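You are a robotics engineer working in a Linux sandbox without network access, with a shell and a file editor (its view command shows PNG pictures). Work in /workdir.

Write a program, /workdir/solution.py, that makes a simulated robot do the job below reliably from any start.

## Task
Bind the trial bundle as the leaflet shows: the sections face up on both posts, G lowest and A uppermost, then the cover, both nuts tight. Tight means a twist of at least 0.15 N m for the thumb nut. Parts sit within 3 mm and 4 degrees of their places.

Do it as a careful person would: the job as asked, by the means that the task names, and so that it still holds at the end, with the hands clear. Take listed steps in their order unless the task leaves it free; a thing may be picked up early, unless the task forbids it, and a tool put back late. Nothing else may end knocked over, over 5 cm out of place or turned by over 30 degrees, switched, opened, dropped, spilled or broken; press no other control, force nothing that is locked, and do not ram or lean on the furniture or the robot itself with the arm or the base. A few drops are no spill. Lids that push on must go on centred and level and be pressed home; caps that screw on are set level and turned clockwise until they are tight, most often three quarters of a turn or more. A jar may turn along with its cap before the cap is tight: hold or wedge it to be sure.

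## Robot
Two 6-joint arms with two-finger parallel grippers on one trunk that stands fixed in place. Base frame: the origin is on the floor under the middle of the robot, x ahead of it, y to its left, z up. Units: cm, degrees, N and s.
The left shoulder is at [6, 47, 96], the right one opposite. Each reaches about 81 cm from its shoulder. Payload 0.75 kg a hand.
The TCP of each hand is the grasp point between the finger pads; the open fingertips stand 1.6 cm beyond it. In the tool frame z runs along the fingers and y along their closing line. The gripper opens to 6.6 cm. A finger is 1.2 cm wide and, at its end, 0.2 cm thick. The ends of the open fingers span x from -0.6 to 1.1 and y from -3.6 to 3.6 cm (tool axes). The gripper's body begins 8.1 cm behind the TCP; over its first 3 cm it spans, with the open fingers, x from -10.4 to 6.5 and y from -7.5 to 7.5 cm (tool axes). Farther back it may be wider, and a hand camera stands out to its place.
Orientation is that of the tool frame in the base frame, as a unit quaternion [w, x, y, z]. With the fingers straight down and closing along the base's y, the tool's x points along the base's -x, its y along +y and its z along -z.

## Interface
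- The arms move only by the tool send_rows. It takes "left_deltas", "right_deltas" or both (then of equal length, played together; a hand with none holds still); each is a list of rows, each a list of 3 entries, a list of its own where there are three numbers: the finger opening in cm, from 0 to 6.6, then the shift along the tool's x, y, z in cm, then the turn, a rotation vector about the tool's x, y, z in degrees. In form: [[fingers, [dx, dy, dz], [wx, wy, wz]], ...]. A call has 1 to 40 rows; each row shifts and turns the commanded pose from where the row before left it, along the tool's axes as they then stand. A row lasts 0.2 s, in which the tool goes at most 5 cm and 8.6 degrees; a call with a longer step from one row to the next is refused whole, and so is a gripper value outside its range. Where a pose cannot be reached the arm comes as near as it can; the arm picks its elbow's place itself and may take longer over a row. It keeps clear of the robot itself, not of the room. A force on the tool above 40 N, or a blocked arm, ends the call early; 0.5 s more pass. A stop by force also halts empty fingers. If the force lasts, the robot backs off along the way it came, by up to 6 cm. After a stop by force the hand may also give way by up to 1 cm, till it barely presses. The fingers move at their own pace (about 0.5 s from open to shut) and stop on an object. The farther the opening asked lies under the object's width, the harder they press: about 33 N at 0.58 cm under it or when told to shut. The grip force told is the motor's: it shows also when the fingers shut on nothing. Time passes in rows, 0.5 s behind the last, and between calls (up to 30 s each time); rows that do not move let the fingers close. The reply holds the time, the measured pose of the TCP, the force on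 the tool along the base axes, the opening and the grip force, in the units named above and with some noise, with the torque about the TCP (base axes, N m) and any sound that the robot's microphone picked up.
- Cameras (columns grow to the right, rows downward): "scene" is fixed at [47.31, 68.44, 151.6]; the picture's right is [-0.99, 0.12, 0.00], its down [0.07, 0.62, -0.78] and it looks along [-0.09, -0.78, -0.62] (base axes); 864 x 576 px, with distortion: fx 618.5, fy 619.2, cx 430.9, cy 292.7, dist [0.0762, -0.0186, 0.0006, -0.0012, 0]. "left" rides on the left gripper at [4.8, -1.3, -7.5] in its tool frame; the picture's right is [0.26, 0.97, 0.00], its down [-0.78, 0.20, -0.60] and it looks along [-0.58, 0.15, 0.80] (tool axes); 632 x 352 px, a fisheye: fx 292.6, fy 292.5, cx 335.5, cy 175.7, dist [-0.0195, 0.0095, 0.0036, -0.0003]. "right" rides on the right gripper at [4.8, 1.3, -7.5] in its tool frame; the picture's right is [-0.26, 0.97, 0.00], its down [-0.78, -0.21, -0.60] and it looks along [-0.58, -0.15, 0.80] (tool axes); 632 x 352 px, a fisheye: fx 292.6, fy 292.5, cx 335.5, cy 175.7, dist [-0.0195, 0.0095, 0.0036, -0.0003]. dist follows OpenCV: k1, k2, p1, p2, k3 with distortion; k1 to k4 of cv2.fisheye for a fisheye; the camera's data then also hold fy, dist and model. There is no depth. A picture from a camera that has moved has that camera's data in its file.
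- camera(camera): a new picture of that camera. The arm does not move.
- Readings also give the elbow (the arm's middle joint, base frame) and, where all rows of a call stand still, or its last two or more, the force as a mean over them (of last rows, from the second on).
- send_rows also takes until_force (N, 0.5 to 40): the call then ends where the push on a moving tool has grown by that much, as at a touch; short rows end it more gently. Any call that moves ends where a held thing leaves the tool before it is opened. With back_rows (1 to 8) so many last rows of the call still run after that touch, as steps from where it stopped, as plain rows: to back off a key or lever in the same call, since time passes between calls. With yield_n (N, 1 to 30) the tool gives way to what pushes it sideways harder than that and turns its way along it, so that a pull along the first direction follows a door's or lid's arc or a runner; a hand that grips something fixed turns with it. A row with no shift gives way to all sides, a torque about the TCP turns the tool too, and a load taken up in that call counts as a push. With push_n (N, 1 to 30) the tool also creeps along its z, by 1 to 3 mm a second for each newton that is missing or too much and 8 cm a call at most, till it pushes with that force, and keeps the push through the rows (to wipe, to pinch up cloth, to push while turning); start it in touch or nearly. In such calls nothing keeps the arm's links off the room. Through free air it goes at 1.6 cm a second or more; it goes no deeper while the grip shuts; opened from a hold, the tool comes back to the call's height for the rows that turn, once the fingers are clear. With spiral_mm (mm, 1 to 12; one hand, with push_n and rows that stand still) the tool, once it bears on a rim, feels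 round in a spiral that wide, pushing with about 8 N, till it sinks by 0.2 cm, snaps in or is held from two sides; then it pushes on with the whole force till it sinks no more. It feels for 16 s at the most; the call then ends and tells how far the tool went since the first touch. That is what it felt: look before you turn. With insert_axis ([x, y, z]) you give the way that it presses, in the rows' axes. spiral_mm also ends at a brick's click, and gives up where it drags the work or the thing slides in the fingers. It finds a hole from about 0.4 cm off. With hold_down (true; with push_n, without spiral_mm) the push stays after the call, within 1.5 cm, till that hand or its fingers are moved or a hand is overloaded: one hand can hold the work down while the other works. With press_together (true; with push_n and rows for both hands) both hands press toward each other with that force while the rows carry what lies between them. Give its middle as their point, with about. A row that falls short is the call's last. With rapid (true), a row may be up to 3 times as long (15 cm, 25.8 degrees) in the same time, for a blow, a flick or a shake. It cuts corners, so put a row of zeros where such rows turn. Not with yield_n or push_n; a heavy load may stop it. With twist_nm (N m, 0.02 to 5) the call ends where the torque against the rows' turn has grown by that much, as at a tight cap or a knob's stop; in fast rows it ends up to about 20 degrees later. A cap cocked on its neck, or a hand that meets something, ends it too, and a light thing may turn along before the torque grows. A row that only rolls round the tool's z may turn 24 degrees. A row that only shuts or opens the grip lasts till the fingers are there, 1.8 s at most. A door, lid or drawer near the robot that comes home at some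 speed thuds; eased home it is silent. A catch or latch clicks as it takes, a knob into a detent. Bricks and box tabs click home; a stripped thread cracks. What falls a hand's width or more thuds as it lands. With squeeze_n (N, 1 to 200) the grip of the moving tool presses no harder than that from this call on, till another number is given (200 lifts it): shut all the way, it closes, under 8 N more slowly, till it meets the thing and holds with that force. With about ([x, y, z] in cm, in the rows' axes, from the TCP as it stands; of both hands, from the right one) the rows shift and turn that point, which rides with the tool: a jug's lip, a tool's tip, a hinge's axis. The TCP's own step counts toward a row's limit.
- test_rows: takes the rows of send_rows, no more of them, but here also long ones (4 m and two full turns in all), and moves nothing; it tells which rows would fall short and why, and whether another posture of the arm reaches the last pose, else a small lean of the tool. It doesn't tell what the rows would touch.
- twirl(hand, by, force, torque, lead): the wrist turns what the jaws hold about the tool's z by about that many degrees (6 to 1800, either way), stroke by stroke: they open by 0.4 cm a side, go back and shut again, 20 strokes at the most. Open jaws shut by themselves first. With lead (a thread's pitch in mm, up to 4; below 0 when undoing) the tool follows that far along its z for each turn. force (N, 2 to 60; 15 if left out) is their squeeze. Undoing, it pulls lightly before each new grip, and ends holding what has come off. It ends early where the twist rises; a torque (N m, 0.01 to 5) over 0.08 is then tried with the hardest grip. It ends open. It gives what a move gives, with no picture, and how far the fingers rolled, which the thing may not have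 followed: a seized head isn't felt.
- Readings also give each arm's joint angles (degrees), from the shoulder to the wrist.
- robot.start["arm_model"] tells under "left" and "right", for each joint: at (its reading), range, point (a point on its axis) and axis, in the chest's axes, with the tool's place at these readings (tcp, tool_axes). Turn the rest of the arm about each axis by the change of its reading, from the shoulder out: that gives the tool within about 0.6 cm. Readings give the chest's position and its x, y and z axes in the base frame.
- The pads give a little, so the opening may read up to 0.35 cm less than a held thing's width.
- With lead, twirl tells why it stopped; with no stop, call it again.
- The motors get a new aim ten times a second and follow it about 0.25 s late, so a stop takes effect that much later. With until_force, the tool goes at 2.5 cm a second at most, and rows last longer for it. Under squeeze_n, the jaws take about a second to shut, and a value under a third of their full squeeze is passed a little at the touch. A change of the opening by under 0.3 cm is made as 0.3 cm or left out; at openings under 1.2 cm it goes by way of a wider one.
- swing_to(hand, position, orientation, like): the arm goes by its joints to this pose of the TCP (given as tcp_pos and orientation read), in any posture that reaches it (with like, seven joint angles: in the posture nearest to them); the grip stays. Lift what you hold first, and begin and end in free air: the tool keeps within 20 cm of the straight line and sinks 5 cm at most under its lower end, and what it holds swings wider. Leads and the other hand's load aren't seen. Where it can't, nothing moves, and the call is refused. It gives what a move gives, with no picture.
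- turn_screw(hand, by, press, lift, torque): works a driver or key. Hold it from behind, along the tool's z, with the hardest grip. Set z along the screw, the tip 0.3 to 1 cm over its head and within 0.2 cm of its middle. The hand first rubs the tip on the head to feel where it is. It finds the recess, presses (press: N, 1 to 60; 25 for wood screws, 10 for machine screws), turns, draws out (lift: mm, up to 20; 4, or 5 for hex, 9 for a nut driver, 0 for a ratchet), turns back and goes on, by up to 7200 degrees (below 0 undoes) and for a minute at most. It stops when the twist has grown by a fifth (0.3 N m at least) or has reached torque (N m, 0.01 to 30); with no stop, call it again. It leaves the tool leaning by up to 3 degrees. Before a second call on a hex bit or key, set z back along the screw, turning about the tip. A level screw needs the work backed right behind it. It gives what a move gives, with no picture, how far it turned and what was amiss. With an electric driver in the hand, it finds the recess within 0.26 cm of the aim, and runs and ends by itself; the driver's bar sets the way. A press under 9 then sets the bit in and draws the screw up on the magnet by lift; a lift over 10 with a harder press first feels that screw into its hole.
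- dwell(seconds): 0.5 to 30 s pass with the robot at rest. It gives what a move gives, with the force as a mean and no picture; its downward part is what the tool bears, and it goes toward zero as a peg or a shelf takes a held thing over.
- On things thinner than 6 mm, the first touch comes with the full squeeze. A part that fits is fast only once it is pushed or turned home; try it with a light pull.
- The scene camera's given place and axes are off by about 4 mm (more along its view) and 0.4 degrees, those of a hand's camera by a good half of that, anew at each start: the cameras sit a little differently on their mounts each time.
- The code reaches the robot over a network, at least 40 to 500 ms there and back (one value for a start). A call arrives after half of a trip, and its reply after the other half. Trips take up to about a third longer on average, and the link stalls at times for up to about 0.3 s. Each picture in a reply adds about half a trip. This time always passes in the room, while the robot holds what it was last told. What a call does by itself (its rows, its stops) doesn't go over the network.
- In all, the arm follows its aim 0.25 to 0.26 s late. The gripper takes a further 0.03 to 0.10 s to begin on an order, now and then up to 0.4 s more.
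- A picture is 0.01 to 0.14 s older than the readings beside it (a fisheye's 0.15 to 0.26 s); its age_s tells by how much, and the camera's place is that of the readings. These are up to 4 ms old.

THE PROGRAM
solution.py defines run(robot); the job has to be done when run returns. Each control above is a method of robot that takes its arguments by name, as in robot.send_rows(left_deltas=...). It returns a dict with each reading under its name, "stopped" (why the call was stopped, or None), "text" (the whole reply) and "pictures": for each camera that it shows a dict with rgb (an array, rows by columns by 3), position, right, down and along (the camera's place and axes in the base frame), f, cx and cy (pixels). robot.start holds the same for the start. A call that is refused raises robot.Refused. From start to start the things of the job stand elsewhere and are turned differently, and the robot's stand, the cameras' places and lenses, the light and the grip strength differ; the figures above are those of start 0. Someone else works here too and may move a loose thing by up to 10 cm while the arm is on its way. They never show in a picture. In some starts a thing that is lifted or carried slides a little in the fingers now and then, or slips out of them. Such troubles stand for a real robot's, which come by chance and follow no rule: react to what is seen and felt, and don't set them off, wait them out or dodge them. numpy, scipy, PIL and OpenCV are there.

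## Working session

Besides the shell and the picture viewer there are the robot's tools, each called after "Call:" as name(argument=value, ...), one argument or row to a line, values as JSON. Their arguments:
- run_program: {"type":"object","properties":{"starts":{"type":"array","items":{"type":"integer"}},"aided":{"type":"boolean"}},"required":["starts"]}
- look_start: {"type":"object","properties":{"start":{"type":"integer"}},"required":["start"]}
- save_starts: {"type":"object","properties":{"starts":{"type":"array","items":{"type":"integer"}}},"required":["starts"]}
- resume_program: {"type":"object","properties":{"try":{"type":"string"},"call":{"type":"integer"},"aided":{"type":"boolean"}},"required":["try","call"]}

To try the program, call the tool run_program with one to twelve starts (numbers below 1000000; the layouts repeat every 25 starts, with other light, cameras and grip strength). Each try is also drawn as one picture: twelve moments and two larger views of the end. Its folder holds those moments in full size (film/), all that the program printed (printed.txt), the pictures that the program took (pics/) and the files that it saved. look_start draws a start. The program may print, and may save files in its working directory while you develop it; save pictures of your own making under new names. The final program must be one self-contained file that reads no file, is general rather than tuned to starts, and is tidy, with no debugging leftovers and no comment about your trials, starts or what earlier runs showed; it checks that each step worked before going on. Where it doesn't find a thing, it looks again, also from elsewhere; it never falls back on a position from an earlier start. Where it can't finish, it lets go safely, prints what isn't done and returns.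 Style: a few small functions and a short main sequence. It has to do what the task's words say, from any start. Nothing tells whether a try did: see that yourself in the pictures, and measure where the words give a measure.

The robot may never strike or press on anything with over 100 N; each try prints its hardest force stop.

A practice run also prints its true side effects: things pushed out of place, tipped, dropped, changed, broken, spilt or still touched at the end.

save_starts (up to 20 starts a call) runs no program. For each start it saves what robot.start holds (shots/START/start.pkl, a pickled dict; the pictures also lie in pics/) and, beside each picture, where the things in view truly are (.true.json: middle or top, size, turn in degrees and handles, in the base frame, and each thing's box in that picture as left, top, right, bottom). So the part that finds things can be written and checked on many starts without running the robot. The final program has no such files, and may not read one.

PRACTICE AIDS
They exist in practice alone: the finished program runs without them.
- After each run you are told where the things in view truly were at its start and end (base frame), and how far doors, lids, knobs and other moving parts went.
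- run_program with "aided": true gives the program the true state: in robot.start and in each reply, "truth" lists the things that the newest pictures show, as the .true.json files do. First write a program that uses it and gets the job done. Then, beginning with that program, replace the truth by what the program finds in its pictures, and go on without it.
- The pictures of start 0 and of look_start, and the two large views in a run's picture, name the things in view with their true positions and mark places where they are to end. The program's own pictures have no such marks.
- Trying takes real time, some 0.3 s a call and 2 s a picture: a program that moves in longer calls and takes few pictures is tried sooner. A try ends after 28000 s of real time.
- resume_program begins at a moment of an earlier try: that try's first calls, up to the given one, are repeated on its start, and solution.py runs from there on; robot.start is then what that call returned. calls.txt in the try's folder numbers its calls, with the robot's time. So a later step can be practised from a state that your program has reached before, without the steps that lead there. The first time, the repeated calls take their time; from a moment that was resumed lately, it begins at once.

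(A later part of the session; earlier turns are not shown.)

```bash
cd /workdir && cat src/70_plates.py
```

```text
# ---------------------------------------------------------------- the sections and the cover

FLAT = pose(np.array([Y, Z, X]).T)  # the tool on a plate: fingers toward the holes, pads on its faces
LET_GO = 2.  # the fingers open this much wider than a plate to leave it
APPROACH = shift(z=[[0], [-2], [-4.5]])
HOVER = shift(-6.5, 0, 4)  # over a standing plate and before its face, which the hand's camera then sees


def on_posts(room, plate, height):
    """A plate's pose with its holes on the posts' axes, so far over their tips. It slopes down to the holes: more
    once they are on, and more where the wrist has to stay over the robot's stand."""
    least = np.interp(room.jig.pose[0, 3], (45, 50), (7, 3))
    middle, pitch = shift(z=plate.thickness / 2), np.interp(height, (-1.2, -.4), (min(9.4, 4 + 2.6 / plate.thickness), least))
    return room.jig.pose @ shift(z=POST_TOP + height) @ middle @ turn(y=pitch) @ middle


def way_out(room, plate, tools):
    """For each grasp: two poses by which the opened fingers, as a ramp, let the tab edge down and leave it."""
    slope = tools[:, 1, 2] / tools[:, 0, 2]
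    rim = shift(plate.front, tools[:, 1, 3] - slope * (tools[:, 0, 3] - plate.front), room.height + 2)
    ramp = turn(z=np.degrees(np.arctan(slope))) @ turn(y=40) @ shift(.3, 0, (plate.thickness + LET_GO) / 2)
    return room.jig.pose @ rim @ ramp @ FLAT @ turn(z=180 * (tools[:, 2, 1] < 0)) @ shift(z=[[0], [-6]])


def grasps(room, plate):
    """Poses of the tool on the plate's tab edge, and for each what it costs the right arm to lay the plate by it."""
    offset, slant, flip = (cases := grid(spread(9, 1.5), spread(60, 10), (0, 180)))[abs(cases @ [4, 1, 0]) <= 50].T
    tools = shift(plate.front + 1.3, offset, -plate.thickness / 2) @ turn(z=slant) @ FLAT @ turn(z=flip)
    poses = np.r_[[on_posts(room, plate, height) @ tools for height in (3, -1.2)], way_out(room, plate, tools)]
    joints = room.right.solve(poses)
    clear = gaps(room.right, joints, [room.table, room.stand, *(sorter.hull() for sorter in room.sorters)], 2.7)
    clear = clear.min(-1).reshape(len(poses), -1).min(0)
    costs = 3 * room.right.strain(joints).max(0) + abs(offset) / 3 + abs(slant) / 40 + (2.5 - clear).clip(0)
    return tools, np.where(clear > .7, costs, np.inf)


def extractions(room, arm, plate, tools):
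    """For each grasp: the plate's pose once that arm has drawn it out of its sorter, and what that costs."""
    slide, swing = grid(spread(15, 3), spread(30, 10)).T
    ends = plate.pose @ shift(-17.5 - 11 * abs(np.sin(np.radians(swing))), slide) @ turn(z=swing)
    costs = arm.strain(arm.solve(ends[:, None] @ tools)) + (abs(slide) / 10 + abs(swing) / 15)[:, None]
    joints = arm.solve(plate.pose @ np.array([[np.eye(4)], [shift(-5.5)], [HOVER]]) @ tools)
    others = [other for sorter in room.sorters for other in (sorter, *sorter.plates) if other is not plate]
    clear = gaps(arm, joints[0], [room.table, room.stand, *others], 3.4).min(-1) > .4
    return ends[costs.argmin(0)], np.where(clear, costs.min(0) + arm.strain(joints).max(0), np.inf)


def hands_apart(arm, tool, tools):
    """How far a hand at each of these poses, or on its way there, stays from one that holds at the given pose."""
    first = Body(LINKS[2] + [Solid(finger) for finger in arm.fingers(3)], tool)
    second = np.concatenate([solid.points for solid in LINKS[2] + [Solid(finger) for finger in arm.fingers(4)]])
    return distances(place(tools @ APPROACH, second), [first])[..., 0].min(0)


def plan_pick(room, plate):
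    """Which arm takes the plate out, by which grasp and to where. The right one lays it, after a handover if need be."""
    tools, laying = grasps(room, plate)
    ends, costs = extractions(room, room.right, plate, tools)
    if np.min(costs + laying) < np.min(laying) + 3:
        best = np.argmin(costs + laying)
        return room.right, tools[best], ends[best]
    ends, costs = extractions(room, room.left, plate, tools)
    for i in np.flatnonzero(np.isfinite(costs)):
        apart = hands_apart(room.left, tools[i], tools[np.isfinite(laying)]) > 2
        costs[i] += abs(tools[i, 1, 3]) / 6 + laying[np.isfinite(laying)][apart].min(initial=np.inf)
    if np.isinf(costs.min()):
        raise Unfinished(f"no arm can bring {plate.name} to the posts")
    return room.left, tools[costs.argmin()], ends[costs.argmin()]


def refind(room, sorter):
    """Look at a sorter from the front, wherever it has gone."""
    tried = []
    for _ in range(3):
        if matched(fit_sorter(front_view(room, sorter, 42, tried, 8), sorter, 11), 50):
            return
    raise Unfinished("a sorter is no longer in sight")


def clasp(arm, plate):
    """Shut the fingers on a plate; tell whether they hold one of its thickness."""
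    arm.grip(0)
    if -.25 < arm.width - plate.thickness < .15 and arm.width > EMPTY:
        arm.held, arm.in_hand = plate, inv(arm.tool) @ plate.pose
    return arm.held is plate


def see_standing(view, sorter, plate):
    """Find a plate that has shifted in its slot."""
    others, foot = [sorter, *(other for other in sorter.plates if other is not plate)], plate.pose
    motions = about(foot, (0, -.8), spread(5, .5), spread(1, .5), [0], spread(12, 3), spread(9, 4.5))
    plate.pose = search(view, [plate], motions, others, .4)[0] @ foot
    met = fit(view, [plate], {plate: within(.7, 3)}, others)
    print("standing", plate.name, met[0], twist(inv(foot) @ plate.pose))
    if not matched(met, 40):
        plate.pose = foot
    return matched(met, 40)


def take_out(room, plate):
    """Draw a plate out of its sorter; give the arm that holds it."""
    sorter, shifted = next(sorter for sorter in room.sorters if plate in sorter.plates), False
    for attempt in range(6):
        arm, tool, end = plan_pick(room, plate)
        end, before = inv(plate.pose) @ end, plate.pose
        park(room, room.other(arm))
        arm.grip(6.6)
        travel(room, arm, arm.solve(plate.pose @ HOVER @ tool))
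        view = arm.look()
        found = shifted and see_standing(view, sorter, plate)
        if not found:
            met = fit_sorter(view, sorter, 1)
            print("hover", plate.name, arm.hand, met.ravel(), twist(inv(before) @ plate.pose))
            found = matched(met, 30) or (attempt and met[:, 1].sum() < 60)
        if not found:
            refind(room, sorter)
            shifted = attempt > 0
            continue
        start, shifted = plate.pose, True
        arm.grip(3.4)
        arm.glide(start @ shift(-5.5) @ tool)
        arm.settle(start @ tool, .25, (start @ tool)[:3, 2])
        with suppress(Dropped):
            if clasp(arm, plate):
                arm.glide(start @ shift(-5.5) @ tool, .35)
                arm.glide(start @ end @ tool, .5)
                sorter.plates.remove(plate)
                return arm
        plate.pose = start
        arm.grip(3.4)
        arm.glide(shift(z=6) @ arm.tool)
    raise Unfinished(f"{plate.name} can't be taken")


def see_held(view, arm, others, limit):
    """Find in a picture how a plate lies between the pads, up to so many cm from what is believed."""
    plate, tool = arm.held, arm.tool
    pads = place(inv(arm.in_hand), .5 * Z)
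    plate.pose = tool @ arm.in_hand @ shift(z=pads[2] + plate.thickness / 2)
    view.adapt(plate, others)
    if limit > 1:
        motions = about(plate.pose @ shift(*pads), *[spread(limit, .5)] * 2, [0], [0], spread(8, 4), spread(5 * limit, 2.5))
        plate.pose = search(view, [plate], motions, others)[0] @ plate.pose
    met = fit(view, [plate], {plate: within((1, 1, .12), (2, 4, 4), pads)}, others)
    print("held", plate.name, met[0], twist(inv(tool @ arm.in_hand) @ plate.pose))
    if matched(met, 50):
        arm.in_hand = inv(tool) @ plate.pose
    plate.pose = tool @ arm.in_hand
    return matched(met, 50)


def taking_grasps(room, plate):
    """The few best grasps that the left hand leaves free for the right one, and their costs."""
    tools, costs = grasps(room, plate)
    costs[hands_apart(room.left, inv(room.left.in_hand), tools) < 1.3] = np.inf
    best = np.argsort(costs)[:8]
    return tools[best], costs[best]


def meeting(room, plate):
    """A posture of the left arm that offers its plate where the right one can take it."""
    left, right, random = room.left, room.right, np.random.default_rng(0)
    tools, costs = taking_grasps(room, plate)
    x, y, z, yaw, swing, lean = random.uniform([22, -22, 104, -180, -50, -20], [48, 22, 120, 180, 50, 20], (8000, 6)).T
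    poses = shift(x, y, z) @ turn(z=yaw) @ UPRIGHT @ turn(z=swing) @ turn(y=lean) @ shift(-plate.front)
    giving, which = left.solve(poses @ inv(left.in_hand)), random.integers(4, size=len(poses))
    taking = right.solve(poses @ tools[which] @ APPROACH)
    costs = (costs[which] + 2 * left.strain(giving) + right.strain(taking).sum(0) + abs(lean) / 60
             + norm(giving - left.joints, axis=1) / 200 + abs(taking[0, :, 3]) / 300)
    for i in np.argsort(costs)[:min(200, np.isfinite(costs).sum())]:
        giver = [Body(solids, frame) for solids, frame in zip(LINKS, left.links(giving[i]))]
        if gaps(left, giving[i], room.obstacles(left)).min() > 2 and gaps(right, taking[:, i], giver, 4).min() > 1.3:
            return giving[i]
    raise Unfinished(f"no place to hand {plate.name} over")


def hand_over(room, plate):
    left, right, tried = room.left, room.right, []
    travel(room, left, meeting(room, plate))
    right.grip(6.6)
    for _ in range(3):
        tried.append(viewpoint(room, right, [plate], 24, tried, screens=left.bodies()))
        travel(room, right, tried[-1])
        if see_held(right.look(), left, left.bodies(), 3):
            break
    else:
        raise Unfinished(f"{plate.name} is not in the left hand")
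    tools, costs = taking_grasps(room, plate)
    joints = right.solve(plate.pose @ tools @ APPROACH)
    clear = gaps(right, joints, left.bodies(), 4).reshape(len(joints), len(tools), -1).min((0, 2)) > .8
    costs = np.where(clear, costs + 2 * right.strain(joints).max(0), np.inf)
    if np.isinf(costs.min()):
        raise Unfinished(f"the right hand can't get at {plate.name}")
    tool = plate.pose @ tools[costs.argmin()]
    right.grip(4)
    travel(room, right, joints[-1, costs.argmin()])
    right.settle(tool, .2, tool[:3, 2])
    if not clasp(right, plate):
        raise Unfinished(f"the right hand missed {plate.name}")
    left.held = None
    left.grip(3)
    left.glide(left.tool @ shift(z=-7))
    left.grip(6.6)
    park(room, left)


def watch_posts(room, plate):
    """Bring the left camera to where it sees the jig and a plate over the posts; give its picture, registered."""
    left, right, tried = room.left, room.right, []
    ghost = copy(plate)
    ghost.pose = on_posts(room, plate, 1)
    hand = [Body(solids, frame) for solids, frame in zip(LINKS, right.links(right.solve(ghost.pose @ inv(right.in_hand))))]
    waiting = [*right.bodies(), plate]
    left.grip(6.6)
    for _ in range(3):
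        tried.append(viewpoint(room, left, [ghost, room.posts, room.stack[-1]], 16, tried, [ghost, *hand], 4, hand + waiting, cone=53))
        travel(room, left, tried[-1])
        view = left.look()
        if register(room, view, 3, waiting):
            left.calibrate(view)
            return view
    raise Unfinished("the left camera doesn't find the jig")


def look_again(arm, first):
    """A new picture from a camera that hasn't been moved since the first one was registered."""
    view = arm.look()
    view.pose = first.pose @ inv(arm.camera(first.read, arm.errors)) @ view.pose
    return view


def thread(room, plate):
    """Guide the plate's holes onto the posts by sight, lower it and leave it there."""
    arm = room.right
    travel(room, arm, arm.solve(shift(-4, -6) @ on_posts(room, plate, 16) @ inv(arm.in_hand)))
    first = watch_posts(room, plate)

    def holes(limit):
        if not see_held(look_again(room.left, first), arm, arm.bodies(), limit):
            raise Unfinished(f"{plate.name} is not in the right hand")
        found = place(inv(room.jig.pose) @ plate.pose, POSTS - plate.thickness * Z) - POSTS - POST_TOP * Z
        print("holes", found.ravel())
        return found

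    def tool_at(height, x=0., y=0.):
        return shift(x, y) @ on_posts(room, plate, height) @ inv(arm.in_hand)

    travel(room, arm, arm.solve(tool_at(2, -1.5)))
    holes(3)
    for attempt in range(6):
        for _ in range(3):
            arm.settle(tool_at(.5), .08, point=arm.in_hand[:3, 3])
            if norm(holes(1)[:, :2], axis=1).max() < .14:
                break
        sweep = min(.1 * attempt, .3)
        path = [tool_at(.3 - i / 20, sweep * np.cos(i * np.pi / 4), sweep * np.sin(i * np.pi / 4)) for i in range(17)]
        arm.follow(arm.solve(np.array([*path, tool_at(-1.2)])), .06)
        height = holes(1)[:, 2]
        if height.max() < -.55:
            break
        sight = first.pose[:3, 3] - place(room.jig.pose, POST_TOP * Z)
        first.pose = shift(*-sight * (height.max() + .1).clip(-.15, .4) / sight[2]) @ first.pose
    else:
        raise Unfinished(f"{plate.name} doesn't go onto the posts")
    arm.held = None
    arm.grip(plate.thickness + LET_GO)
    for tool in way_out(room, plate, inv(arm.in_hand)[None])[:, 0]:
        arm.glide(tool, .4)
    if not lies_flat(room, plate, first):
        press_down(room, plate)
        if not lies_flat(room, plate, first):
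            raise Unfinished(f"{plate.name} doesn't lie flat on the posts")
    room.stack.append(plate)


def lies_flat(room, plate, first):
    view, screens = look_again(room.left, first), room.right.bodies()
    plate.pose = rest = room.jig.pose @ shift(z=room.height + plate.thickness)
    view.adapt(plate, screens)
    met = fit(view, [plate], {plate: within((.05, .05, .5), 2)}, screens)
    miss, plate.pose = twist(inv(rest) @ plate.pose), rest
    print("lies", met[0], miss)
    return matched(met, 50) and norm(miss[:2]) < .6 and miss[2] < .4


def press_down(room, plate):
    """Push a plate that hangs on the posts down with the shut fingertips."""
    arm, spot = room.right, plate.pose @ shift(-4.5)
    tools = spot @ pinch(*grid(np.arange(0, 360, 15), spread(40, 10)).T)
    tool = tools[np.argmin(effort(arm, arm.solve(tools)) + tools[:, 2, 2] + 9 * (room_around(room, arm, tools) < 1))]
    away = arm.joints
    travel(room, arm, arm.solve(shift(0, 0, POST_TOP + 2 - room.height) @ tool))
    arm.grip(0)
    arm.follow(arm.solve(between(arm.tool, shift(z=-.8) @ tool, 4)), .15, until_force=15)
    arm.glide(shift(0, 0, POST_TOP + 2 - room.height) @ tool)
    travel(room, arm, away)


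def lay(room, plate):
    if take_out(room, plate) is room.left:
        hand_over(room, plate)
    thread(room, plate)
```

```bash
cd /workdir && cat src/80_nuts.py src/90_main.py; cat dev/rig.py; cat dev/f.sh dev/r.sh
```

```text
# ---------------------------------------------------------------- the nuts

NUT_OPENING = 3.5
TIGHT = .15  # N m
RUN_DOWN = 1950  # a nut turns freely by at least so many degrees before it meets the cover
LOOKOUTS = [[(-20, -14), (-19, 0), (-20, 14)], [(-14, -16), (-6, -16), (1, -16)], [(-14, 16), (-6, 16), (1, 16)],
            [(-16, -8), (-16, 0), (-16, 8)], [(-28, -12), (-28, 0), (-28, 12)], [(-25, -25), (-10, -25)], [(-25, 25), (-10, 25)]]


def pinch(yaw, tilt, roll=0.):
    """The tool on a standing nut, turned about the nut's axis and leaning, with its tips just off the ground."""
    lean = np.radians(tilt)
    height = .35 + .55 * np.cos(lean) + .7 * abs(np.sin(lean)) + np.clip(abs(roll) / 50 - .25, 0, 1)
    return shift(z=height) @ turn(z=yaw) @ turn(x=roll) @ turn(y=180 + tilt) @ shift(z=-1.05)


def effort(arm, joints):
    """A cost for fine work, which a stretched arm does badly."""
    return arm.strain(joints) + ((52 - joints[..., 2]) / 14).clip(0) ** 2


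def room_around(room, arm, tools):
    """How far a hand at these poses stays from all but the ground under its fingertips."""
    joints = arm.solve(tools).reshape(-1, 6)
    bundle, others = room.bundle(), [body for body in room.obstacles(arm) if body is not room.table and body.pose is not room.jig.pose]
    hand = np.concatenate([solid.points for solid in LINKS[2] + [Solid(finger) for finger in arm.fingers(NUT_OPENING)]])
    upper = place(tools.reshape(-1, 4, 4), hand[hand[:, 2] < -2])
    return np.minimum(gaps(arm, joints, others, NUT_OPENING).min(-1), distances(upper, [room.table, bundle]).min(-1)).reshape(tools.shape[:-2])


def spot_nuts(room, view):
    """Nuts at the places, on the table or on the cover, where the picture shows small brass discs."""
    xs, ys = np.arange(-38, 9, .25), spread(42, .25)
    feet = grid(xs, ys, [TABLE - BOARD])
    feet[(abs(feet[:, 0] + 6.2) < 7.7) & (abs(feet[:, 1]) < 10.8), 2] = room.height
    feet = place(room.jig.pose, feet).reshape(len(xs), len(ys), 3)
    points = feet + .8 * Z
    sight = unit(points - view.pose[:3, 3])
    side = unit(np.cross(Z, sight))
    ways = [np.cos(angle) * side + np.sin(angle) * np.cross(sight, side) for angle in np.radians(np.arange(0, 360, 45))]
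    brass = ((view.tint[..., 1] - 1.2 * view.tint[..., 0] - .25) / .2).clip(0, 1)
    inside, around = (np.mean([sample(brass, view.project(points + radius * way)) for way in ways], axis=0) for radius in (.6, 1.7))
    score = cv2.GaussianBlur(inside - 1.3 * around, (0, 0), 1)
    peaks = np.flatnonzero((score == cv2.dilate(score, np.ones((13, 13)))) & (score > .35))
    peaks = peaks[np.argsort(-score.flat[peaks])]
    feet, points, sight = (each.reshape(-1, 3)[peaks] for each in (feet, points, sight))
    screens = [room.bundle(), *room.sorters, *room.surroundings(room.right)]
    taken = [Nut(room.jig.pose @ shift(*post + z * Z)) for post in POSTS for z in (room.height, POST_TOP - .5)]
    shown = view.sees(points, screens) & view.clear(points + 5 * sight, taken) if len(peaks) else []
    print("spots", score.flat[peaks][shown], feet[shown].ravel())
    return [Nut(shift(*foot)) for foot in feet[shown]]


def see_nut(room, view, nut, doubt, motions=(np.eye(4),)):
    """Fit a nut to a picture, starting after each of these motions, of which the first is the likeliest.
    Tell whether the best fit is good."""
    tries, screens = [Nut(motion @ nut.pose) for motion in motions], [room.bundle(), room.stand, *room.sorters]
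    mets = [fit(view, [each], {each: doubt}, screens, (8, 6, 4, 3, 2, 2))[0] for each in tries]
    best = np.argmax([2 * found - shown - 5 * (i > 0) for i, (found, shown) in enumerate(mets)])
    print("nut", best, mets[best], tries[best].pose[:3, 3], tries[best].pose[:3, 2])
    if matched(mets[best], 16, .55):
        nut.pose = tries[best].pose
    return matched(mets[best], 16, .55)


def nuts_in(room, view):
    """The loose nuts that a picture shows."""
    nearby = shift(*grid((0, -.3, .3), (0, -.3, .3)).T)
    return [nut for nut in spot_nuts(room, view)[:4] if see_nut(room, view, nut, within((.6, .6, .15), .5), nearby)]


def find_nut(room):
    arm, tried = room.right, []
    park(room, room.left)
    arm.grip(6.6)
    for spots in LOOKOUTS * 2:
        ghosts = [Nut(room.jig.pose @ shift(x, y, TABLE - BOARD)) for x, y in spots]
        screens = [room.bundle(), room.stand, *room.sorters]
        tried.append(viewpoint(room, arm, ghosts, 24, tried, screens=screens, cone=50))
        travel(room, arm, tried[-1])
        view = arm.look()
        if register(room, exact := copy(view), 3, room.bound):
            arm.calibrate(view := exact)
        if nuts := nuts_in(room, view):
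            return nuts[0]
    raise Unfinished("a nut is not found")


def placings(arm, tools, frame):
    """For each way of holding a nut: the best turn at which to bring it to that frame, and what this costs."""
    frames = frame @ turn(z=np.arange(0, 360, 15))
    joints = arm.solve(frames[:, None] @ tools)
    costs = effort(arm, joints) + abs(joints[..., 5]) / 300
    return frames[costs.argmin(0)], costs.min(0)


def plan_pinch(room, arm, nut, post):
    """The pose of an arm's tool on a loose nut that leaves most room and, if it can, also suits the post; and its cost."""
    random, most = np.random.default_rng(0), np.array([np.inf, 52, 22])
    cases = random.uniform([0, -50, -22], [360, 50, 22], (2500, 3)) * np.c_[np.ones((2500, 2)), random.random(2500) ** 3]
    for scale in 6, 3, 1.5, .7, 0:
        tools = pinch(*cases.T)
        poses = nut.pose @ tools @ APPROACH
        clear = room_around(room, arm, poses).min(0)
        costs = (effort(arm, arm.solve(poses)).max(0) + 2 * (1.8 - clear).clip(0) ** 2 - 20 * clear.clip(None, 0)
                 + abs(cases[:, 2]) / 6 + abs(cases[:, 1]) / 60
                 + (placings(arm, tools, post)[1].clip(0, 1.5) if arm is room.right else 2.5))
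        best = np.argsort(costs)[:30]
        cases = np.r_[cases[best], cases[best].repeat(10, 0) + random.normal(0, scale, (300, 3))].clip(-most, most)
    print("pinch", arm.hand, cases[0], clear[best[0]], costs[best[0]], arm.solve(poses[0, best[0]]))
    return costs[best[0]], arm, tools[best[0]]


def squared(tool, nut):
    """How a nut lies in the hand once the pads have centred it and squared it up."""
    seen = inv(tool) @ nut.pose @ shift(z=.85)
    return shift(seen[0, 3], 0, seen[2, 3]) @ turn(y=np.degrees(np.arctan2(seen[0, 2], seen[2, 2]))) @ shift(z=-.85)


def choose_pinch(room, nut, post):
    """The arm that takes a nut and its tool's pose on it: the right one, unless the left gets at it much better."""
    plans = [plan_pinch(room, room.right, nut, post)]
    if plans[0][0] > 4:
        park(room, room.right)
        plans.append(plan_pinch(room, room.left, nut, post))
    cost, arm, tool = min(plans, key=lambda plan: plan[0])
    if cost > 40:
        raise Unfinished("no hand can get at a nut")
    park(room, room.other(arm))
    return arm, tool


def pick_nut(room, nut, post):
    """Take a nut up, from its last known place if there is one; give the arm and the pose of its tool on the nut."""
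    for _ in range(8):
        nut = nut or find_nut(room)
        (arm, tool), aimed = choose_pinch(room, nut, post), nut.pose[:3, 3]
        travel(room, arm, arm.solve(nut.pose @ tool @ APPROACH[-1, 0]))
        arm.grip(NUT_OPENING)
        nut = min(nuts_in(room, arm.look()), key=lambda seen: norm(seen.pose[:3, 3] - aimed), default=None)
        if not nut or norm(nut.pose[:3, 3] - aimed) > 1.5:
            continue
        nut.pose = shift(*nut.pose[:3, 3])
        arm.settle(nut.pose @ tool, .2, (nut.pose @ tool)[:3, 2])
        arm.grip(0)
        print("grip", arm.width, twist(inv(nut.pose @ tool) @ arm.tool))
        if abs(arm.width - 2 * NUT_RADIUS) < .4:
            arm.held, arm.in_hand = nut, squared(arm.tool, nut)
        else:
            arm.grip(NUT_OPENING)
        with suppress(Dropped):
            arm.glide(shift(z=.5) @ arm.tool @ APPROACH[-1, 0], .4)
        if arm.held:
            return arm, tool
    raise Unfinished("a nut can't be taken up")


def see_held_nut(room, arm, view):
    doubt = within((.15, .1, .15), (2, 6, .1), .85 * Z)
    slips = about(arm.tool @ shift(z=1.05), (0, -.35, .35), [0], (0, -.35, .35), [0], (0, -12, 12, -24, 24), [0])
    if not see_nut(room, view, arm.held, doubt, slips):
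        return False
    arm.in_hand = inv(arm.tool) @ arm.held.pose
    return True


def release_nut(arm):
    arm.held = None
    arm.grip(NUT_OPENING)
    arm.glide(arm.tool @ APPROACH[-1, 0])


def resting_place(room, arm):
    """Where a hand can stand its nut so that the right one gets at it with ease: on the cover or before the jig."""
    spots = [[-8, 0, room.height]] if arm is room.right else grid((-28, -25, -22), spread(21, 3), [TABLE - BOARD])
    frames = (room.jig.pose @ shift(*np.transpose(spots))[:, None] @ turn(z=np.arange(0, 360, 15))).reshape(-1, 4, 4)
    tools, crowding = frames @ inv(arm.in_hand), [room.stand, *room.sorters]
    costs = effort(arm, arm.solve(tools)) + (2 - room_around(room, arm, tools)).clip(0) ** 2
    costs += (9 - distances(frames[:, None, :3, 3] + 5 * Z, crowding).min(-1)).clip(0) / 2
    return frames[np.argmin(costs + norm(frames[:, :3, 3] - room.right.shoulder[:3, 3], axis=1) / 20)]


def rest_nut(room, arm):
    """Stand the held nut down, to take it anew from there."""
    nut, frame = arm.held, resting_place(room, arm)
    travel(room, arm, arm.solve(shift(z=3) @ frame @ inv(arm.in_hand)))
    see_held_nut(room, arm, arm.look())
    arm.settle(shift(z=.3) @ frame @ inv(arm.in_hand), .4, point=arm.in_hand[:3, 3])
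    arm.glide(shift(z=frame[2, 3] - .1 - nut.pose[2, 3]) @ arm.tool, .07)
    release_nut(arm)
    park(room, room.left)
    return Nut(shift(*frame[:3, 3]))


def sight_post(room, view, post, others):
    """Where a post's tip is for the right arm, from a picture of its own camera."""
    tries = []
    for start in shift(*grid((0, -.6, .6), (0, -.6, .6)).T):
        moved, cover, posts = copy(view), copy(room.stack[-1]), copy(room.posts)
        moved.pose = start @ view.pose
        free = {moved: within(.5, 1, place(inv(view.pose), post[:3, 3])), cover: within((.1, .1, .03), .3), posts: within((.1, .1, .01), .2)}
        met = fit(moved, [cover, posts, room.jig], free, [*others, *room.bound], (14, 14, 10, 8, 6, 4, 3, 2))
        seen = place(view.pose @ inv(moved.pose) @ posts.pose @ inv(room.posts.pose), post[:3, 3])
        tries.append(((1, 3, 0) @ met @ (2, -1), seen, met))
        if matched(met[0], 40, .65) and matched(met[1], 10, .75):
            break
    _, seen, met = max(tries, key=lambda entry: entry[0])
    print("post", len(tries), met.ravel(), seen - post[:3, 3])
    return seen


def seat_nut(room, post):
    """Put the held nut on a post by sight and let go of it; tell whether it went on."""
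    arm, nut = room.right, room.right.held
    frame = placings(arm, inv(arm.in_hand)[None], post)[0][0]
    aside = unit((frame @ inv(arm.in_hand))[:3, 0] * [-1, -1, 0])
    travel(room, arm, arm.solve(shift(z=4) @ frame @ inv(arm.in_hand)))
    for attempt in range(3):
        arm.glide(shift(*(aside + Z)) @ frame @ inv(arm.in_hand))
        view = arm.look()
        if not see_held_nut(room, arm, view) or (attempt and nut.pose[2, 2] < np.cos(np.radians(7))):
            break
        tip = sight_post(room, view, post, [nut])
        arm.settle(pose(frame[:3, :3], tip + .45 * Z) @ inv(arm.in_hand), .07, point=arm.in_hand[:3, 3])
        arm.glide(shift(z=tip[2] - .8 - nut.pose[2, 3]) @ arm.tool, .07)
        seen = see_held_nut(room, arm, arm.look())
        off = nut.pose[:3, 3] - tip
        print("seat", off)
        if seen and off[2] < -.4 and norm(off[:2]) < .35:
            release_nut(arm)
            return True
        arm.glide(shift(z=2) @ arm.tool, .2)
    return False


def plan_strokes(room, foot):
    """The tool's poses on a nut, 5 degrees apart, in the longest clockwise stroke that needs little lean."""
    arm, yaws, best = room.right, np.arange(720, 0, -5), (0,)
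    for tilt in np.arange(0, -45, -4):
        tools = foot @ pinch(yaws, tilt)
        good = (effort(arm, arm.solve(tools)) < .5) & (room_around(room, arm, tools) > 1.2)
        for run in np.split(np.arange(len(yaws)), np.flatnonzero(np.diff(good)) + 1):
            if good[run[0]] and min(len(run), 60) + tilt / 5 > best[0]:
                best = min(len(run), 60) + tilt / 5, pinch(yaws[run[:60]], tilt)
                plan = tilt, yaws[run[:60]][[0, -1]]
    if not best[0]:
        raise Unfinished("the right hand can't turn a nut on its post")
    print("strokes", *plan)
    return best[1]


def stroke(arm, tools, careful_from):
    """Turn the gripped nut through these poses; from the given one on in short steps, till it is well tight or the
    pads slip. Give how many poses were passed, the greatest twist felt, and whether the pads slipped."""
    done, felt, narrowest, across = 0, 0, arm.width, (inv(tools[0]) @ arm.tool)[0, 3]
    while done < len(tools) - 1:
        path = tools[done + 1:max(done + 3, careful_from) + 1]
        went, done = arm.follow(arm.solve(path)), done + len(path)
        felt = max(felt, now := arm.reply["right_torque"] @ arm.told[:3, 2] / arm.told[2, 2])
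        drift, narrowest = (inv(tools[done]) @ arm.tool)[0, 3] - across, min(narrowest, arm.width)
        slipped = not went or abs(drift) > .55 or arm.width > narrowest + .08 or arm.width < 1.8
        LOG.append(f"{5 * done}:{now:.2f}/{drift:.1f}/{arm.width}")
        if slipped or felt > well_tight(tools[0]):
            break
    return done, felt, slipped


def well_tight(tool):
    """The twist to be felt on a tight nut: more with a leaning tool, which also feels other loads."""
    return 2 * TIGHT + .25 * norm(tool[:2, 2])


LOG = []


def find_on_post(room, post, tool, turned):
    """Look at the nut on a post, turned on by so many degrees; give where it will stand once it is tight, or None."""
    arm, sunk = room.right, .45 * min(1, turned / RUN_DOWN)
    nut = Nut(shift(z=-.65 - sunk) @ post)
    travel(room, arm, arm.solve(shift(z=2.8) @ post @ tool))
    arm.glide(shift(z=.8) @ post @ tool)
    if see_nut(room, arm.look(), nut, within(.4, .5), shift(*grid((0, -.4, .4), (0, -.4, .4)).T)):
        return shift(*nut.pose[:3, 3] - (.45 - sunk) * Z)


def screw_down(room, post):
    """Turn a nut clockwise, stroke by stroke, till it is well tight or the hardest grip can do no more.
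    Tell whether it got tight."""
    arm, seat, turned, slips = room.right, shift(z=room.height - POST_TOP) @ post, 0, 0
    tools = plan_strokes(room, seat)
    for _ in range(4):
        foot = find_on_post(room, post, tools[0], turned)
        while foot is not None and turned < 2 * RUN_DOWN:
            arm.settle(foot @ tools[0], .25)
            arm.grip(0)
            if abs(arm.width - 2 * NUT_RADIUS) > .4:
                break
            done, felt, slipped = stroke(arm, foot @ tools, 0 if slips else (RUN_DOWN - turned) // 5)
            turned, slips = turned + 5 * done, slips + (slipped and felt > TIGHT)
            print("stroke", turned, *LOG, "SLIP" * bool(slipped))
            LOG.clear()
            if slips > 1 or (felt > well_tight(tools[0]) and turned > RUN_DOWN):
                room.bound.append(Nut(seat))
                release_nut(arm)
                return True
            arm.grip(NUT_OPENING)
            arm.follow(arm.solve(shift(z=1.5) @ foot @ tools[done::-1]))
        release_nut(arm)
    return False


def bind(room, post):
    """Put a nut on the post whose tip has this pose, and tighten it."""
    nut = None
    for _ in range(8):
        try:
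            arm, tool = pick_nut(room, nut, post)
            handy = abs(tool[2, 1]) < .07 and tool[2, 2] < -.85 and placings(arm, tool[None], post)[1][0] < 1.5
            if not (arm is room.right and (nut or handy) and seat_nut(room, post)):
                nut = rest_nut(room, arm)
            elif screw_down(room, post):
                return
            else:
                nut = None
        except Dropped:
            nut = None
    raise Unfinished("a nut is not tight")


# ---------------------------------------------------------------- the job

def let_go(room, arm):
    """Lower what the hand still holds till it rests on something, and draw the hand back."""
    with suppress(Unfinished):
        if arm.held:
            arm.follow(arm.solve(between(arm.tool, shift(z=TABLE - arm.tool[2, 3]) @ arm.tool, 12)), .15, until_force=12)
    arm.held = None
    arm.grip(max(arm.opening, NUT_OPENING))
    arm.glide(arm.tool @ APPROACH[-1, 0])
    with suppress(Unfinished):
        park(room, arm)


def run(robot):
    room = Room(robot)
    try:
        survey(room)
        for plate in room.plates:
            lay(room, plate)
        park(room, room.left)
        for post in POSTS:
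            bind(room, room.jig.pose @ shift(*post + POST_TOP * Z))
        print("The bundle is bound.")
    except (Unfinished, robot.Refused) as reason:
        left_over = [plate.name for plate in room.plates if plate not in room.stack] + ["a nut"] * (2 - len(room.bound))
        print(f"Stopped, as {reason}. Not in place: {', '.join(left_over)}.")
    for arm in room.right, room.left:
        with suppress(robot.Refused):
            let_go(room, arm)
"""dev harness: checkpoints, timing, view log"""
from d2 import *
import time, os, traceback, gzip, copy as _copy
ROOM=[None]
def log(*a):
    if not ROOM[0]: return print(*a)
    with open('log.txt','a') as o: print(*a,file=o)
class Spy:
    """counts calls so that checkpoints can be resumed"""
    def __init__(s,robot): s._r=robot; s.n=0; s.start=robot.start; s.Refused=robot.Refused; s.truth=robot.start.get('truth')
    def __getattr__(s,k):
        f=getattr(s._r,k)
        def g(**kw):
            s.n+=1; r=f(**kw)
            if r.get('truth'): s.truth=r['truth']
            if r.get('stopped'): print('  STOP',s.n,k,r['stopped'][:70]); log('  STOP',s.n,k,r['stopped'],[(t['name'][:9],t['centre'],t['tilt']) for t in s.truth or []])
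            if 'heard' in r.get('text','') or 'sound' in r.get('text',''): log('  SOUND',s.n,[l for l in r['text'].split('\n') if 'heard' in l or 'sound' in l])
            with open('replies.txt','a') as o: o.write(f'#{s.n} {sys._getframe(1).f_code.co_name}<{sys._getframe(2).f_code.co_name}<{sys._getframe(3).f_code.co_name} {k} {({a:(len(b) if "deltas" in a else b) for a,b in kw.items()})}\n{r.get("text")}\n')
            return r
        return g
def bare(room,f):
    r=room.robot; keep=[(a,a.reply) for a in(room.left,room.right)]
    room.robot=room.left.robot=room.right.robot=None
    for a,rep in keep: a.reply={k:v for k,v in rep.items() if k!='pictures'}
    try: f(r)
    finally: room.robot=room.left.robot=room.right.robot=r
def save(room,tag):
    bare(room,lambda r:pickle.dump((room,r.n,r.start),open(f'ck_{tag}.pkl','wb')))
    log(f'== {tag} at call {room.robot.n} cpu {time.process_time():.0f}')
def begin(robot):
    ROOM[0]=Room(Spy(robot)); return ROOM[0]
def load(robot,path):
    room,n,start=pickle.load(open('/workdir/'+path,'rb')); r=Spy(robot); r.n=n; r.start=start; room.robot=room.left.robot=room.right.robot=r; ROOM[0]=room
    room.stand=Room(r).stand; room.__dict__.setdefault('bound',[])
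    return room
_look=core.Arm.look
def look(arm):
    v=_look(arm); room=ROOM[0]
    bare(room,lambda r:pickle.dump((room,arm.hand,v.lens,v.fingers,v.pose,v.read,r.truth),open(f'look{r.n:03d}.pkl','wb')))
    return v
core.Arm.look=look
def relook(path):
    room,hand,lens,fingers,p,read,truth=pickle.load(open('/workdir/'+path,'rb')); v=View(lens,fingers); v.pose,v.read=p,read
    return room,getattr(room,hand),v,truth
_fit=core.fit
def logged(view,shown,free,others=(),*a):
    met=_fit(view,shown,free,others,*a); views=[view]
    if ROOM[0] and sys._getframe(1).f_code.co_name!='see_nut': cv2.imwrite(f'fit{ROOM[0].robot.n:03d}_{sys._getframe(1).f_code.co_name}.jpg',overlay(views[0],shown,others,scale=1.5 if views[0].fingers else 1),[cv2.IMWRITE_JPEG_QUALITY,88])
    return met
core.fit=logged
NAMES=dict(zip(['costs','exhibits','letters','reports','statements','orders','pleadings','front'],[e[0] for e in STACK]))
def true_of(name):
    T=ROOM[0].robot.truth if ROOM[0] else None
    for t in T or []:
        n=t['name'].split()[0]
        if NAMES.get(n,n)==name: return t
def true_holes(plate):
    t,b=true_of(plate.name),true_of('back')
    if not(t and b): return ''
    a=np.radians(t['yaw']+90); L=(6.2 if plate.name=='cover' else 6.9); k=np.radians(t['tilt'])
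    d=np.array(t['centre'])+L*np.array([np.cos(a)*np.cos(k),np.sin(a),-np.sin(k)])-b['centre']-[6.2,0,2.7+plate.thickness/2]
    return f"true {d} yaw {t['yaw']+90:.0f} tilt {t['tilt']}"
QUIET=['settle']
def true_nuts():
    return ' '.join(f"T{t['centre'][:2]}{t['foot_top_z']} y{t['yaw']:.0f} t{t['tilt']}" for t in (ROOM[0].robot.truth if ROOM[0] else None) or [] if t['name'].startswith('thumb') and norm(np.array(t['centre'])-ROOM[0].right.tool[:3,3])<7)
def _print(*a,**k):
    if a[0] in QUIET:
        with open('quiet.txt','a') as o: print(ROOM[0].robot.n,*a,file=o)
        return
    if a[0]=='held' and abs(a[3][:3]).max()<.5 and abs(a[3][3:]).max()<2.5 and a[2][0]>.7*a[2][1]: return
    if a[0] in('holes','lies'):
        p=[p for p in ROOM[0].plates if p not in ROOM[0].stack][0]; a=(*a,true_holes(p))
    if a[0] in('nut','over','down','seat','stroke'): a=(*a,true_nuts())
    log(ROOM[0].robot.n if ROOM[0] else '',*a)
core.print=_print
#!/bin/bash
# f.sh run start : compact log
grep -v '^  File\|^    \|Traceback\|^$\|^core' /workdir/runs/$1_start$2/log.txt | tr -s ' ' | sed 's/\[ /[/g; s/ \]/]/g' | sed -E 's/^([0-9]+ stroke [0-9]+) .* ([0-9]+:[^ ]+ (SLIP )?T.*)/\1 \2/; s/(\.[0-9]{2})[0-9]+/\1/g' | cut -c1-${3:-130}
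#!/bin/bash
# r.sh run start from to [hand] : compact replies
H=${5:-right}
awk -v a=$3 -v b=$4 '/^#[0-9]+ /{n=substr($1,2)+0; p=(n>=a&&n<=b)} p' /workdir/runs/$1_start$2/replies.txt | grep -v "^clock\|^chest\|_elbow\|_orientation\|_torque\|_grasp" | grep -v "^$([ $H = right ] && echo left || echo right)_" | tr '\n' ' ' | sed "s/#/\n#/g; s/send<//g; s/send_rows//g; s/${H}_//g; s/wrist_force/F/g; s/gripper_width/w/g; s/joint angles/J/g; s/tcp_pos/p/g; s/, / /g; s/'//g" | cut -c1-${6:-200}; echo
```

```bash
cd /workdir && dev/f.sh 029 1 150 | tail -12; dev/f.sh 029 7 150 | tail -12; grep -n "press_down" runs/029_start1/replies.txt runs/029_start7/replies.txt runs/029_start3/replies.txt | cut -c1-160
```

```text
285 holes [-0.05 0.03 0.41 -0.05 0.03 0.4] true [-0.01 -0.1 0.44] yaw 0 tilt 3
288 holes [-0.07 -0.03 -0.91 -0.11 -0.03 -0.9] true [-0.08 -0.1 -0.78] yaw 0 tilt 9
293 lies [268 280] [-0.03 -0.02 -0.02 0.07 0.07 0.29] true [0. -0.1 -2.2] yaw 0 tilt 0
== B at call 293 cpu 29
298 hover section A right [183 184] [0.27 0.03 0.1 0.03 -0.36 0.17]
315 held section A [225 228] [-0.07 0.8 -0.03 1.01 0.71 0.55]
315 holes [-2.19 0.79 1.63 -2.28 0.79 1.72] true [-2.23 0.72 1.75] yaw 1 tilt 5
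325 holes [0.02 -0.08 0.42 0.02 -0.08 0.43] true [0.09 -0.2 0.59] yaw 0 tilt 3
328 holes [-0.1 -0.04 -0.88 -0.11 -0.04 -0.91] true [-0.07 -0.1 -0.71] yaw 0 tilt 8
333 lies [67 272] [0.03 -0. 0.86 0.01 0.74 0.68] true [0.22 0.06 -1.81] yaw 3 tilt 8
 STOP 336 send_rows stopped in row 9 (right hand): the force on the tool changed by as much as was asked; the commanded pose now lies on the row's lin
340 lies [78 272] [0.05 0.02 0.81 -0.59 1.25 -0.12] true [0.13 -0.08 -1.81] yaw 1 tilt 8
254 holes [0.1 -0.49 0.51 0.17 -0.49 0.53] true [0.19 -0.52 0.64] yaw -1 tilt 3
260 holes [-0.03 -0.04 0.43 -0. -0.04 0.43] true [0.08 0. 0.52] yaw 0 tilt 4
263 holes [-0.06 -0.03 -0.94 -0.09 -0.03 -0.93] true [0.03 -0.1 -0.86] yaw 0 tilt 8
268 lies [258 269] [-0.01 -0.02 0.01 0.09 -0.01 0.2] true [0. 0. -3.5] yaw 0 tilt 0
== D at call 268 cpu 29
273 hover section C right [80 82 184 186] [0.25 -0.02 -0.16 -0.14 1.1 0.57]
290 holes [-1.99 -0.03 1.8 -2.03 -0.03 1.76] true [-1.92 -0.1 1.87] yaw 0 tilt 4
300 holes [0.04 -0.1 0.67 0.09 -0.1 0.7] true [0.2 -0.1 0.81] yaw 0 tilt 2
303 holes [-0.15 -0.02 -1.03 -0.15 -0.02 -1.05] true [-0.05 0. -0.99] yaw 0 tilt 7
308 lies [94 266] [-0.04 -0.01 0.84 -0.14 -0.67 -0.01] true [0.05 -0.1 -2.89] yaw 0 tilt 7
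 STOP 311 send_rows stopped in row 9 (right hand): the force on the tool changed by as much as was asked; the commanded pose now lies on the row's lin
315 lies [95 266] [-0.03 -0.01 0.87 -0.09 -0.77 -0.05] true [0.05 -0.1 -2.89] yaw 0 tilt 7
runs/029_start1/replies.txt:6040:#335 send<grip<press_down send_rows {'right_deltas': 2, 'squeeze_n': 200}
runs/029_start1/replies.txt:6061:#336 send<follow<press_down send_rows {'right_deltas': 10, 'until_force': 15}
runs/029_start7/replies.txt:5605:#310 send<grip<press_down send_rows {'right_deltas': 2, 'squeeze_n': 200}
runs/029_start7/replies.txt:5626:#311 send<follow<press_down send_rows {'right_deltas': 11, 'until_force': 15}
runs/029_start3/replies.txt:6625:#368 send<grip<press_down send_rows {'right_deltas': 2, 'squeeze_n': 200}
runs/029_start3/replies.txt:6646:#369 send<follow<press_down send_rows {'right_deltas': 10, 'until_force': 15}
```

```bash
cd /workdir && for r in 028 029; do for s in $(ls -d runs/${r}_start*); do echo $s $(grep -h " lies " $s/log.txt | awk '{ if ($0 ~ /tilt [1-9]/) print $1 }' | tr '\n' ' '); done; done; grep -h " lies " runs/02[89]_start*/log.txt | grep -v "tilt 0" | tr -s ' ' | sed -E 's/(\.[0-9]{2})[0-9]+/\1/g' | cut -c1-150
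```

```text
runs/028_start0
runs/028_start1 253
runs/028_start11
runs/028_start12
runs/028_start14
runs/028_start17
runs/028_start18 433
runs/028_start20
runs/028_start23 393
runs/028_start3
runs/028_start6 208
runs/028_start9
runs/029_start0
runs/029_start1 333 340
runs/029_start12
runs/029_start17
runs/029_start18
runs/029_start20
runs/029_start23
runs/029_start3 366
runs/029_start5
runs/029_start6
runs/029_start7 308 315
runs/029_start9
253 lies [105 265] [-0.05 -0.24 0.69 -0.42 -0.68 -0.18] true [ 0.05 -0.1 -2.89] yaw 0 tilt 7
 STOP 256 send_rows stopped in row 11 (right hand): the force on the tool changed by as much as was asked; the commanded pose now lies on the row's li
 STOP 480 send_rows stopped in row 7 (right hand): the force on the tool changed by as much as was asked; the commanded pose now lies on the row's lin
 STOP 97 send_rows stopped in row 16 (right hand): the force on the tool changed by as much as was asked; the commanded pose now lies on the row's lin
433 lies [249 293] [-0.07 -0.05 0.17 -0.15 -0.21 0.37] true [-0. 0.01 -1.31] yaw 1 tilt 1
393 lies [272 278] [-0.1 -0.03 0.62 -0.01 -2.56 0.09] true [-0.01 -0.1 -1.81] yaw 0 tilt 3
 STOP 396 send_rows stopped in row 7 (right hand): the force on the tool changed by as much as was asked; the commanded pose now lies on the row's lin
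 STOP 640 send_rows stopped in row 7 (right hand): the force on the tool changed by as much as was asked; the commanded pose now lies on the row's lin
208 lies [ 92 231] [-0.06 -0.25 0.31 0.68 2.19 2.12] true [-0.03 0. -3.82] yaw 0 tilt 11
 STOP 108 send_rows stopped in row 15 (right hand): the force on the tool changed by as much as was asked; the commanded pose now lies on the row's li
333 lies [ 67 272] [ 0.03 -0. 0.86 0.01 0.74 0.68] true [ 0.22 0.06 -1.81] yaw 3 tilt 8
 STOP 336 send_rows stopped in row 9 (right hand): the force on the tool changed by as much as was asked; the commanded pose now lies on the row's lin
340 lies [ 78 272] [ 0.05 0.02 0.81 -0.59 1.25 -0.12] true [ 0.13 -0.08 -1.81] yaw 1 tilt 8
366 lies [271 280] [-0.02 0.04 1.07 0.01 -4.19 -0.38] true [-0.02 -0.1 -2.18] yaw 0 tilt 4
 STOP 369 send_rows stopped in row 10 (right hand): the force on the tool changed by as much as was asked; the commanded pose now lies on the row's li
 STOP 55 send_rows stopped in row 16 (right hand): the force on the tool changed by as much as was asked; the commanded pose now lies on the row's lin
308 lies [ 94 266] [-0.04 -0.01 0.84 -0.14 -0.67 -0.01] true [ 0.05 -0.1 -2.89] yaw 0 tilt 7
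 STOP 311 send_rows stopped in row 9 (right hand): the force on the tool changed by as much as was asked; the commanded pose now lies on the row's lin
315 lies [ 95 266] [-0.03 -0.01 0.87 -0.09 -0.77 -0.05] true [ 0.05 -0.1 -2.89] yaw 0 tilt 7
```

```bash
cd /workdir && ls runs/029_start1 | tail -30 | tr '\n' ' '; ls runs/029_start1/pics | tail -5;  ls runs/029_start7/pics | tail -5; cat dev/mont.py; grep -A22 "^#33[0-6] " runs/029_start1/replies.txt | grep "^#\|right_tcp\|right_wrist\|right_gripper_w" | cut -c1-110
```

```text
look178.pkl look188.pkl look191.pkl look196.pkl look201.pkl look216.pkl look219.pkl look229.pkl look239.pkl look242.pkl look247.pkl look252.pkl look266.pkl look269.pkl look279.pkl look285.pkl look288.pkl look293.pkl look298.pkl look312.pkl look315.pkl look325.pkl look328.pkl look333.pkl look340.pkl pics printed.txt quiet.txt replies.txt solution.py 387_scene.png
388_left.json
388_left.png
389_right.json
389_right.png
359_scene.png
360_left.json
360_left.png
361_right.json
361_right.png
import sys, cv2, numpy as np
def mont(files,out,cols=2,scale=1.0,rot=False,label=True):
    ims=[]
    for f in files:
        im=cv2.imread(f) if isinstance(f,str) else f
        if rot: im=im[::-1,::-1].copy()
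        if scale!=1: im=cv2.resize(im,None,fx=scale,fy=scale,interpolation=cv2.INTER_CUBIC if scale>1 else cv2.INTER_AREA)
        if isinstance(f,str) and label: cv2.putText(im,f.split('/')[-1],(5,18),0,0.55,(0,255,255),1)
        ims.append(im)
    H=max(i.shape[0] for i in ims); W=max(i.shape[1] for i in ims)
    ims=[cv2.copyMakeBorder(i,0,H-i.shape[0],0,W-i.shape[1],0) for i in ims]
    while len(ims)%cols: ims.append(np.zeros_like(ims[0]))
    cv2.imwrite(out,np.vstack([np.hstack(ims[i:i+cols]) for i in range(0,len(ims),cols)]))
if __name__=='__main__':
    mont(sys.argv[5:],sys.argv[1],int(sys.argv[2]),float(sys.argv[3]),sys.argv[4]=='1')
#330 send<follow<glide send_rows {'right_deltas': 14}
right_tcp_pos: [41.62, -26.37, 86.49]
right_wrist_force: [-3.4, -1.6, -4.1]
right_gripper_width: 2.58
#331 send<follow<glide send_rows {'right_deltas': 5}
right_tcp_pos: [38.53, -29.95, 90.27]
right_wrist_force: [5.8, 1.6, -3.5]
right_gripper_width: 2.48
#332 look<look<look_again dwell {'seconds': 0.5}
right_tcp_pos: [38.51, -29.98, 90.27]
right_wrist_force: [6.0, 2.4, -3.1]
right_gripper_width: 2.48
#333 look<look<look_again camera {'camera': 'left'}
#334 send<follow<travel send_rows {'right_deltas': 15}
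right_tcp_pos: [50.05, -25.4, 89.88]
right_wrist_force: [-8.0, -5.8, -0.6]
right_gripper_width: 2.48
#335 send<grip<press_down send_rows {'right_deltas': 2, 'squeeze_n': 200}
right_tcp_pos: [50.03, -25.48, 89.84]
right_wrist_force: [-0.5, 0.4, 0.1]
right_gripper_width: 0.0
#336 send<follow<press_down send_rows {'right_deltas': 10, 'until_force': 15}
right_tcp_pos: [49.75, -25.68, 86.87]
right_wrist_force: [-2.4, -0.8, -0.9]
right_gripper_width: 0.0
#337 send<follow<glide send_rows {'right_deltas': 2}
```

```bash
cd /workdir && ls runs/029_start1/fit32* runs/029_start1/fit33* runs/029_start1/fit34*; python dev/mont.py view/a.png 2 0.7 0 runs/029_start1/fit328_see_held.jpg runs/029_start1/fit333_lies_flat.jpg runs/029_start7/fit303_see_held.jpg runs/029_start7/fit308_lies_flat.jpg; grep -A22 "^#336 " runs/029_start1/replies.txt | cut -c1-400 | head -24
```

```text
runs/029_start1/fit325_see_held.jpg
runs/029_start1/fit328_see_held.jpg
runs/029_start1/fit333_lies_flat.jpg
runs/029_start1/fit340_lies_flat.jpg
#336 send<follow<press_down send_rows {'right_deltas': 10, 'until_force': 15}
clock: 713.9
left_tcp_pos: [39.22, -12.7, 93.67]
left_orientation: [0.246, 0.77, -0.24, 0.538]
left_wrist_force: [-1.7, 1.5, 0.9]
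left_torque: [0.01, -0.15, 0.11]
left_gripper_width: 6.59
left_grasp_force: 0.1
left_joint angles: [68.0, 42.0, 0.0, 77.2, -110.6, 26.7, -51.6]
left_elbow: [15.21, 24.3, 114.3]
right_tcp_pos: [49.75, -25.68, 86.87]
right_orientation: [-0.014, -0.274, 0.962, -0.007]
right_wrist_force: [-2.4, -0.8, -0.9]
right_torque: [0.07, -0.16, 0.0]
right_gripper_width: 0.0
right_grasp_force: 19.2
right_joint angles: [26.2, 33.2, 0.0, 78.4, -0.5, 70.3, -5.4]
right_elbow: [25.2, -37.6, 117.91]
right joints allow a turn about the tool's z of: [180.0, -170.0]
chest position: [0.0, -0.02, 96.0]
chest axes: [[1.0, 0.0, 0.0], [0.0, 1.0, 0.0], [0.0, 0.0, 1.0]]
stopped in row 9 (right hand): the force on the tool changed by as much as was asked; the commanded pose now lies on the row's line, as far along as the tool got
#337 send<follow<glide send_rows {'right_deltas': 2}
```

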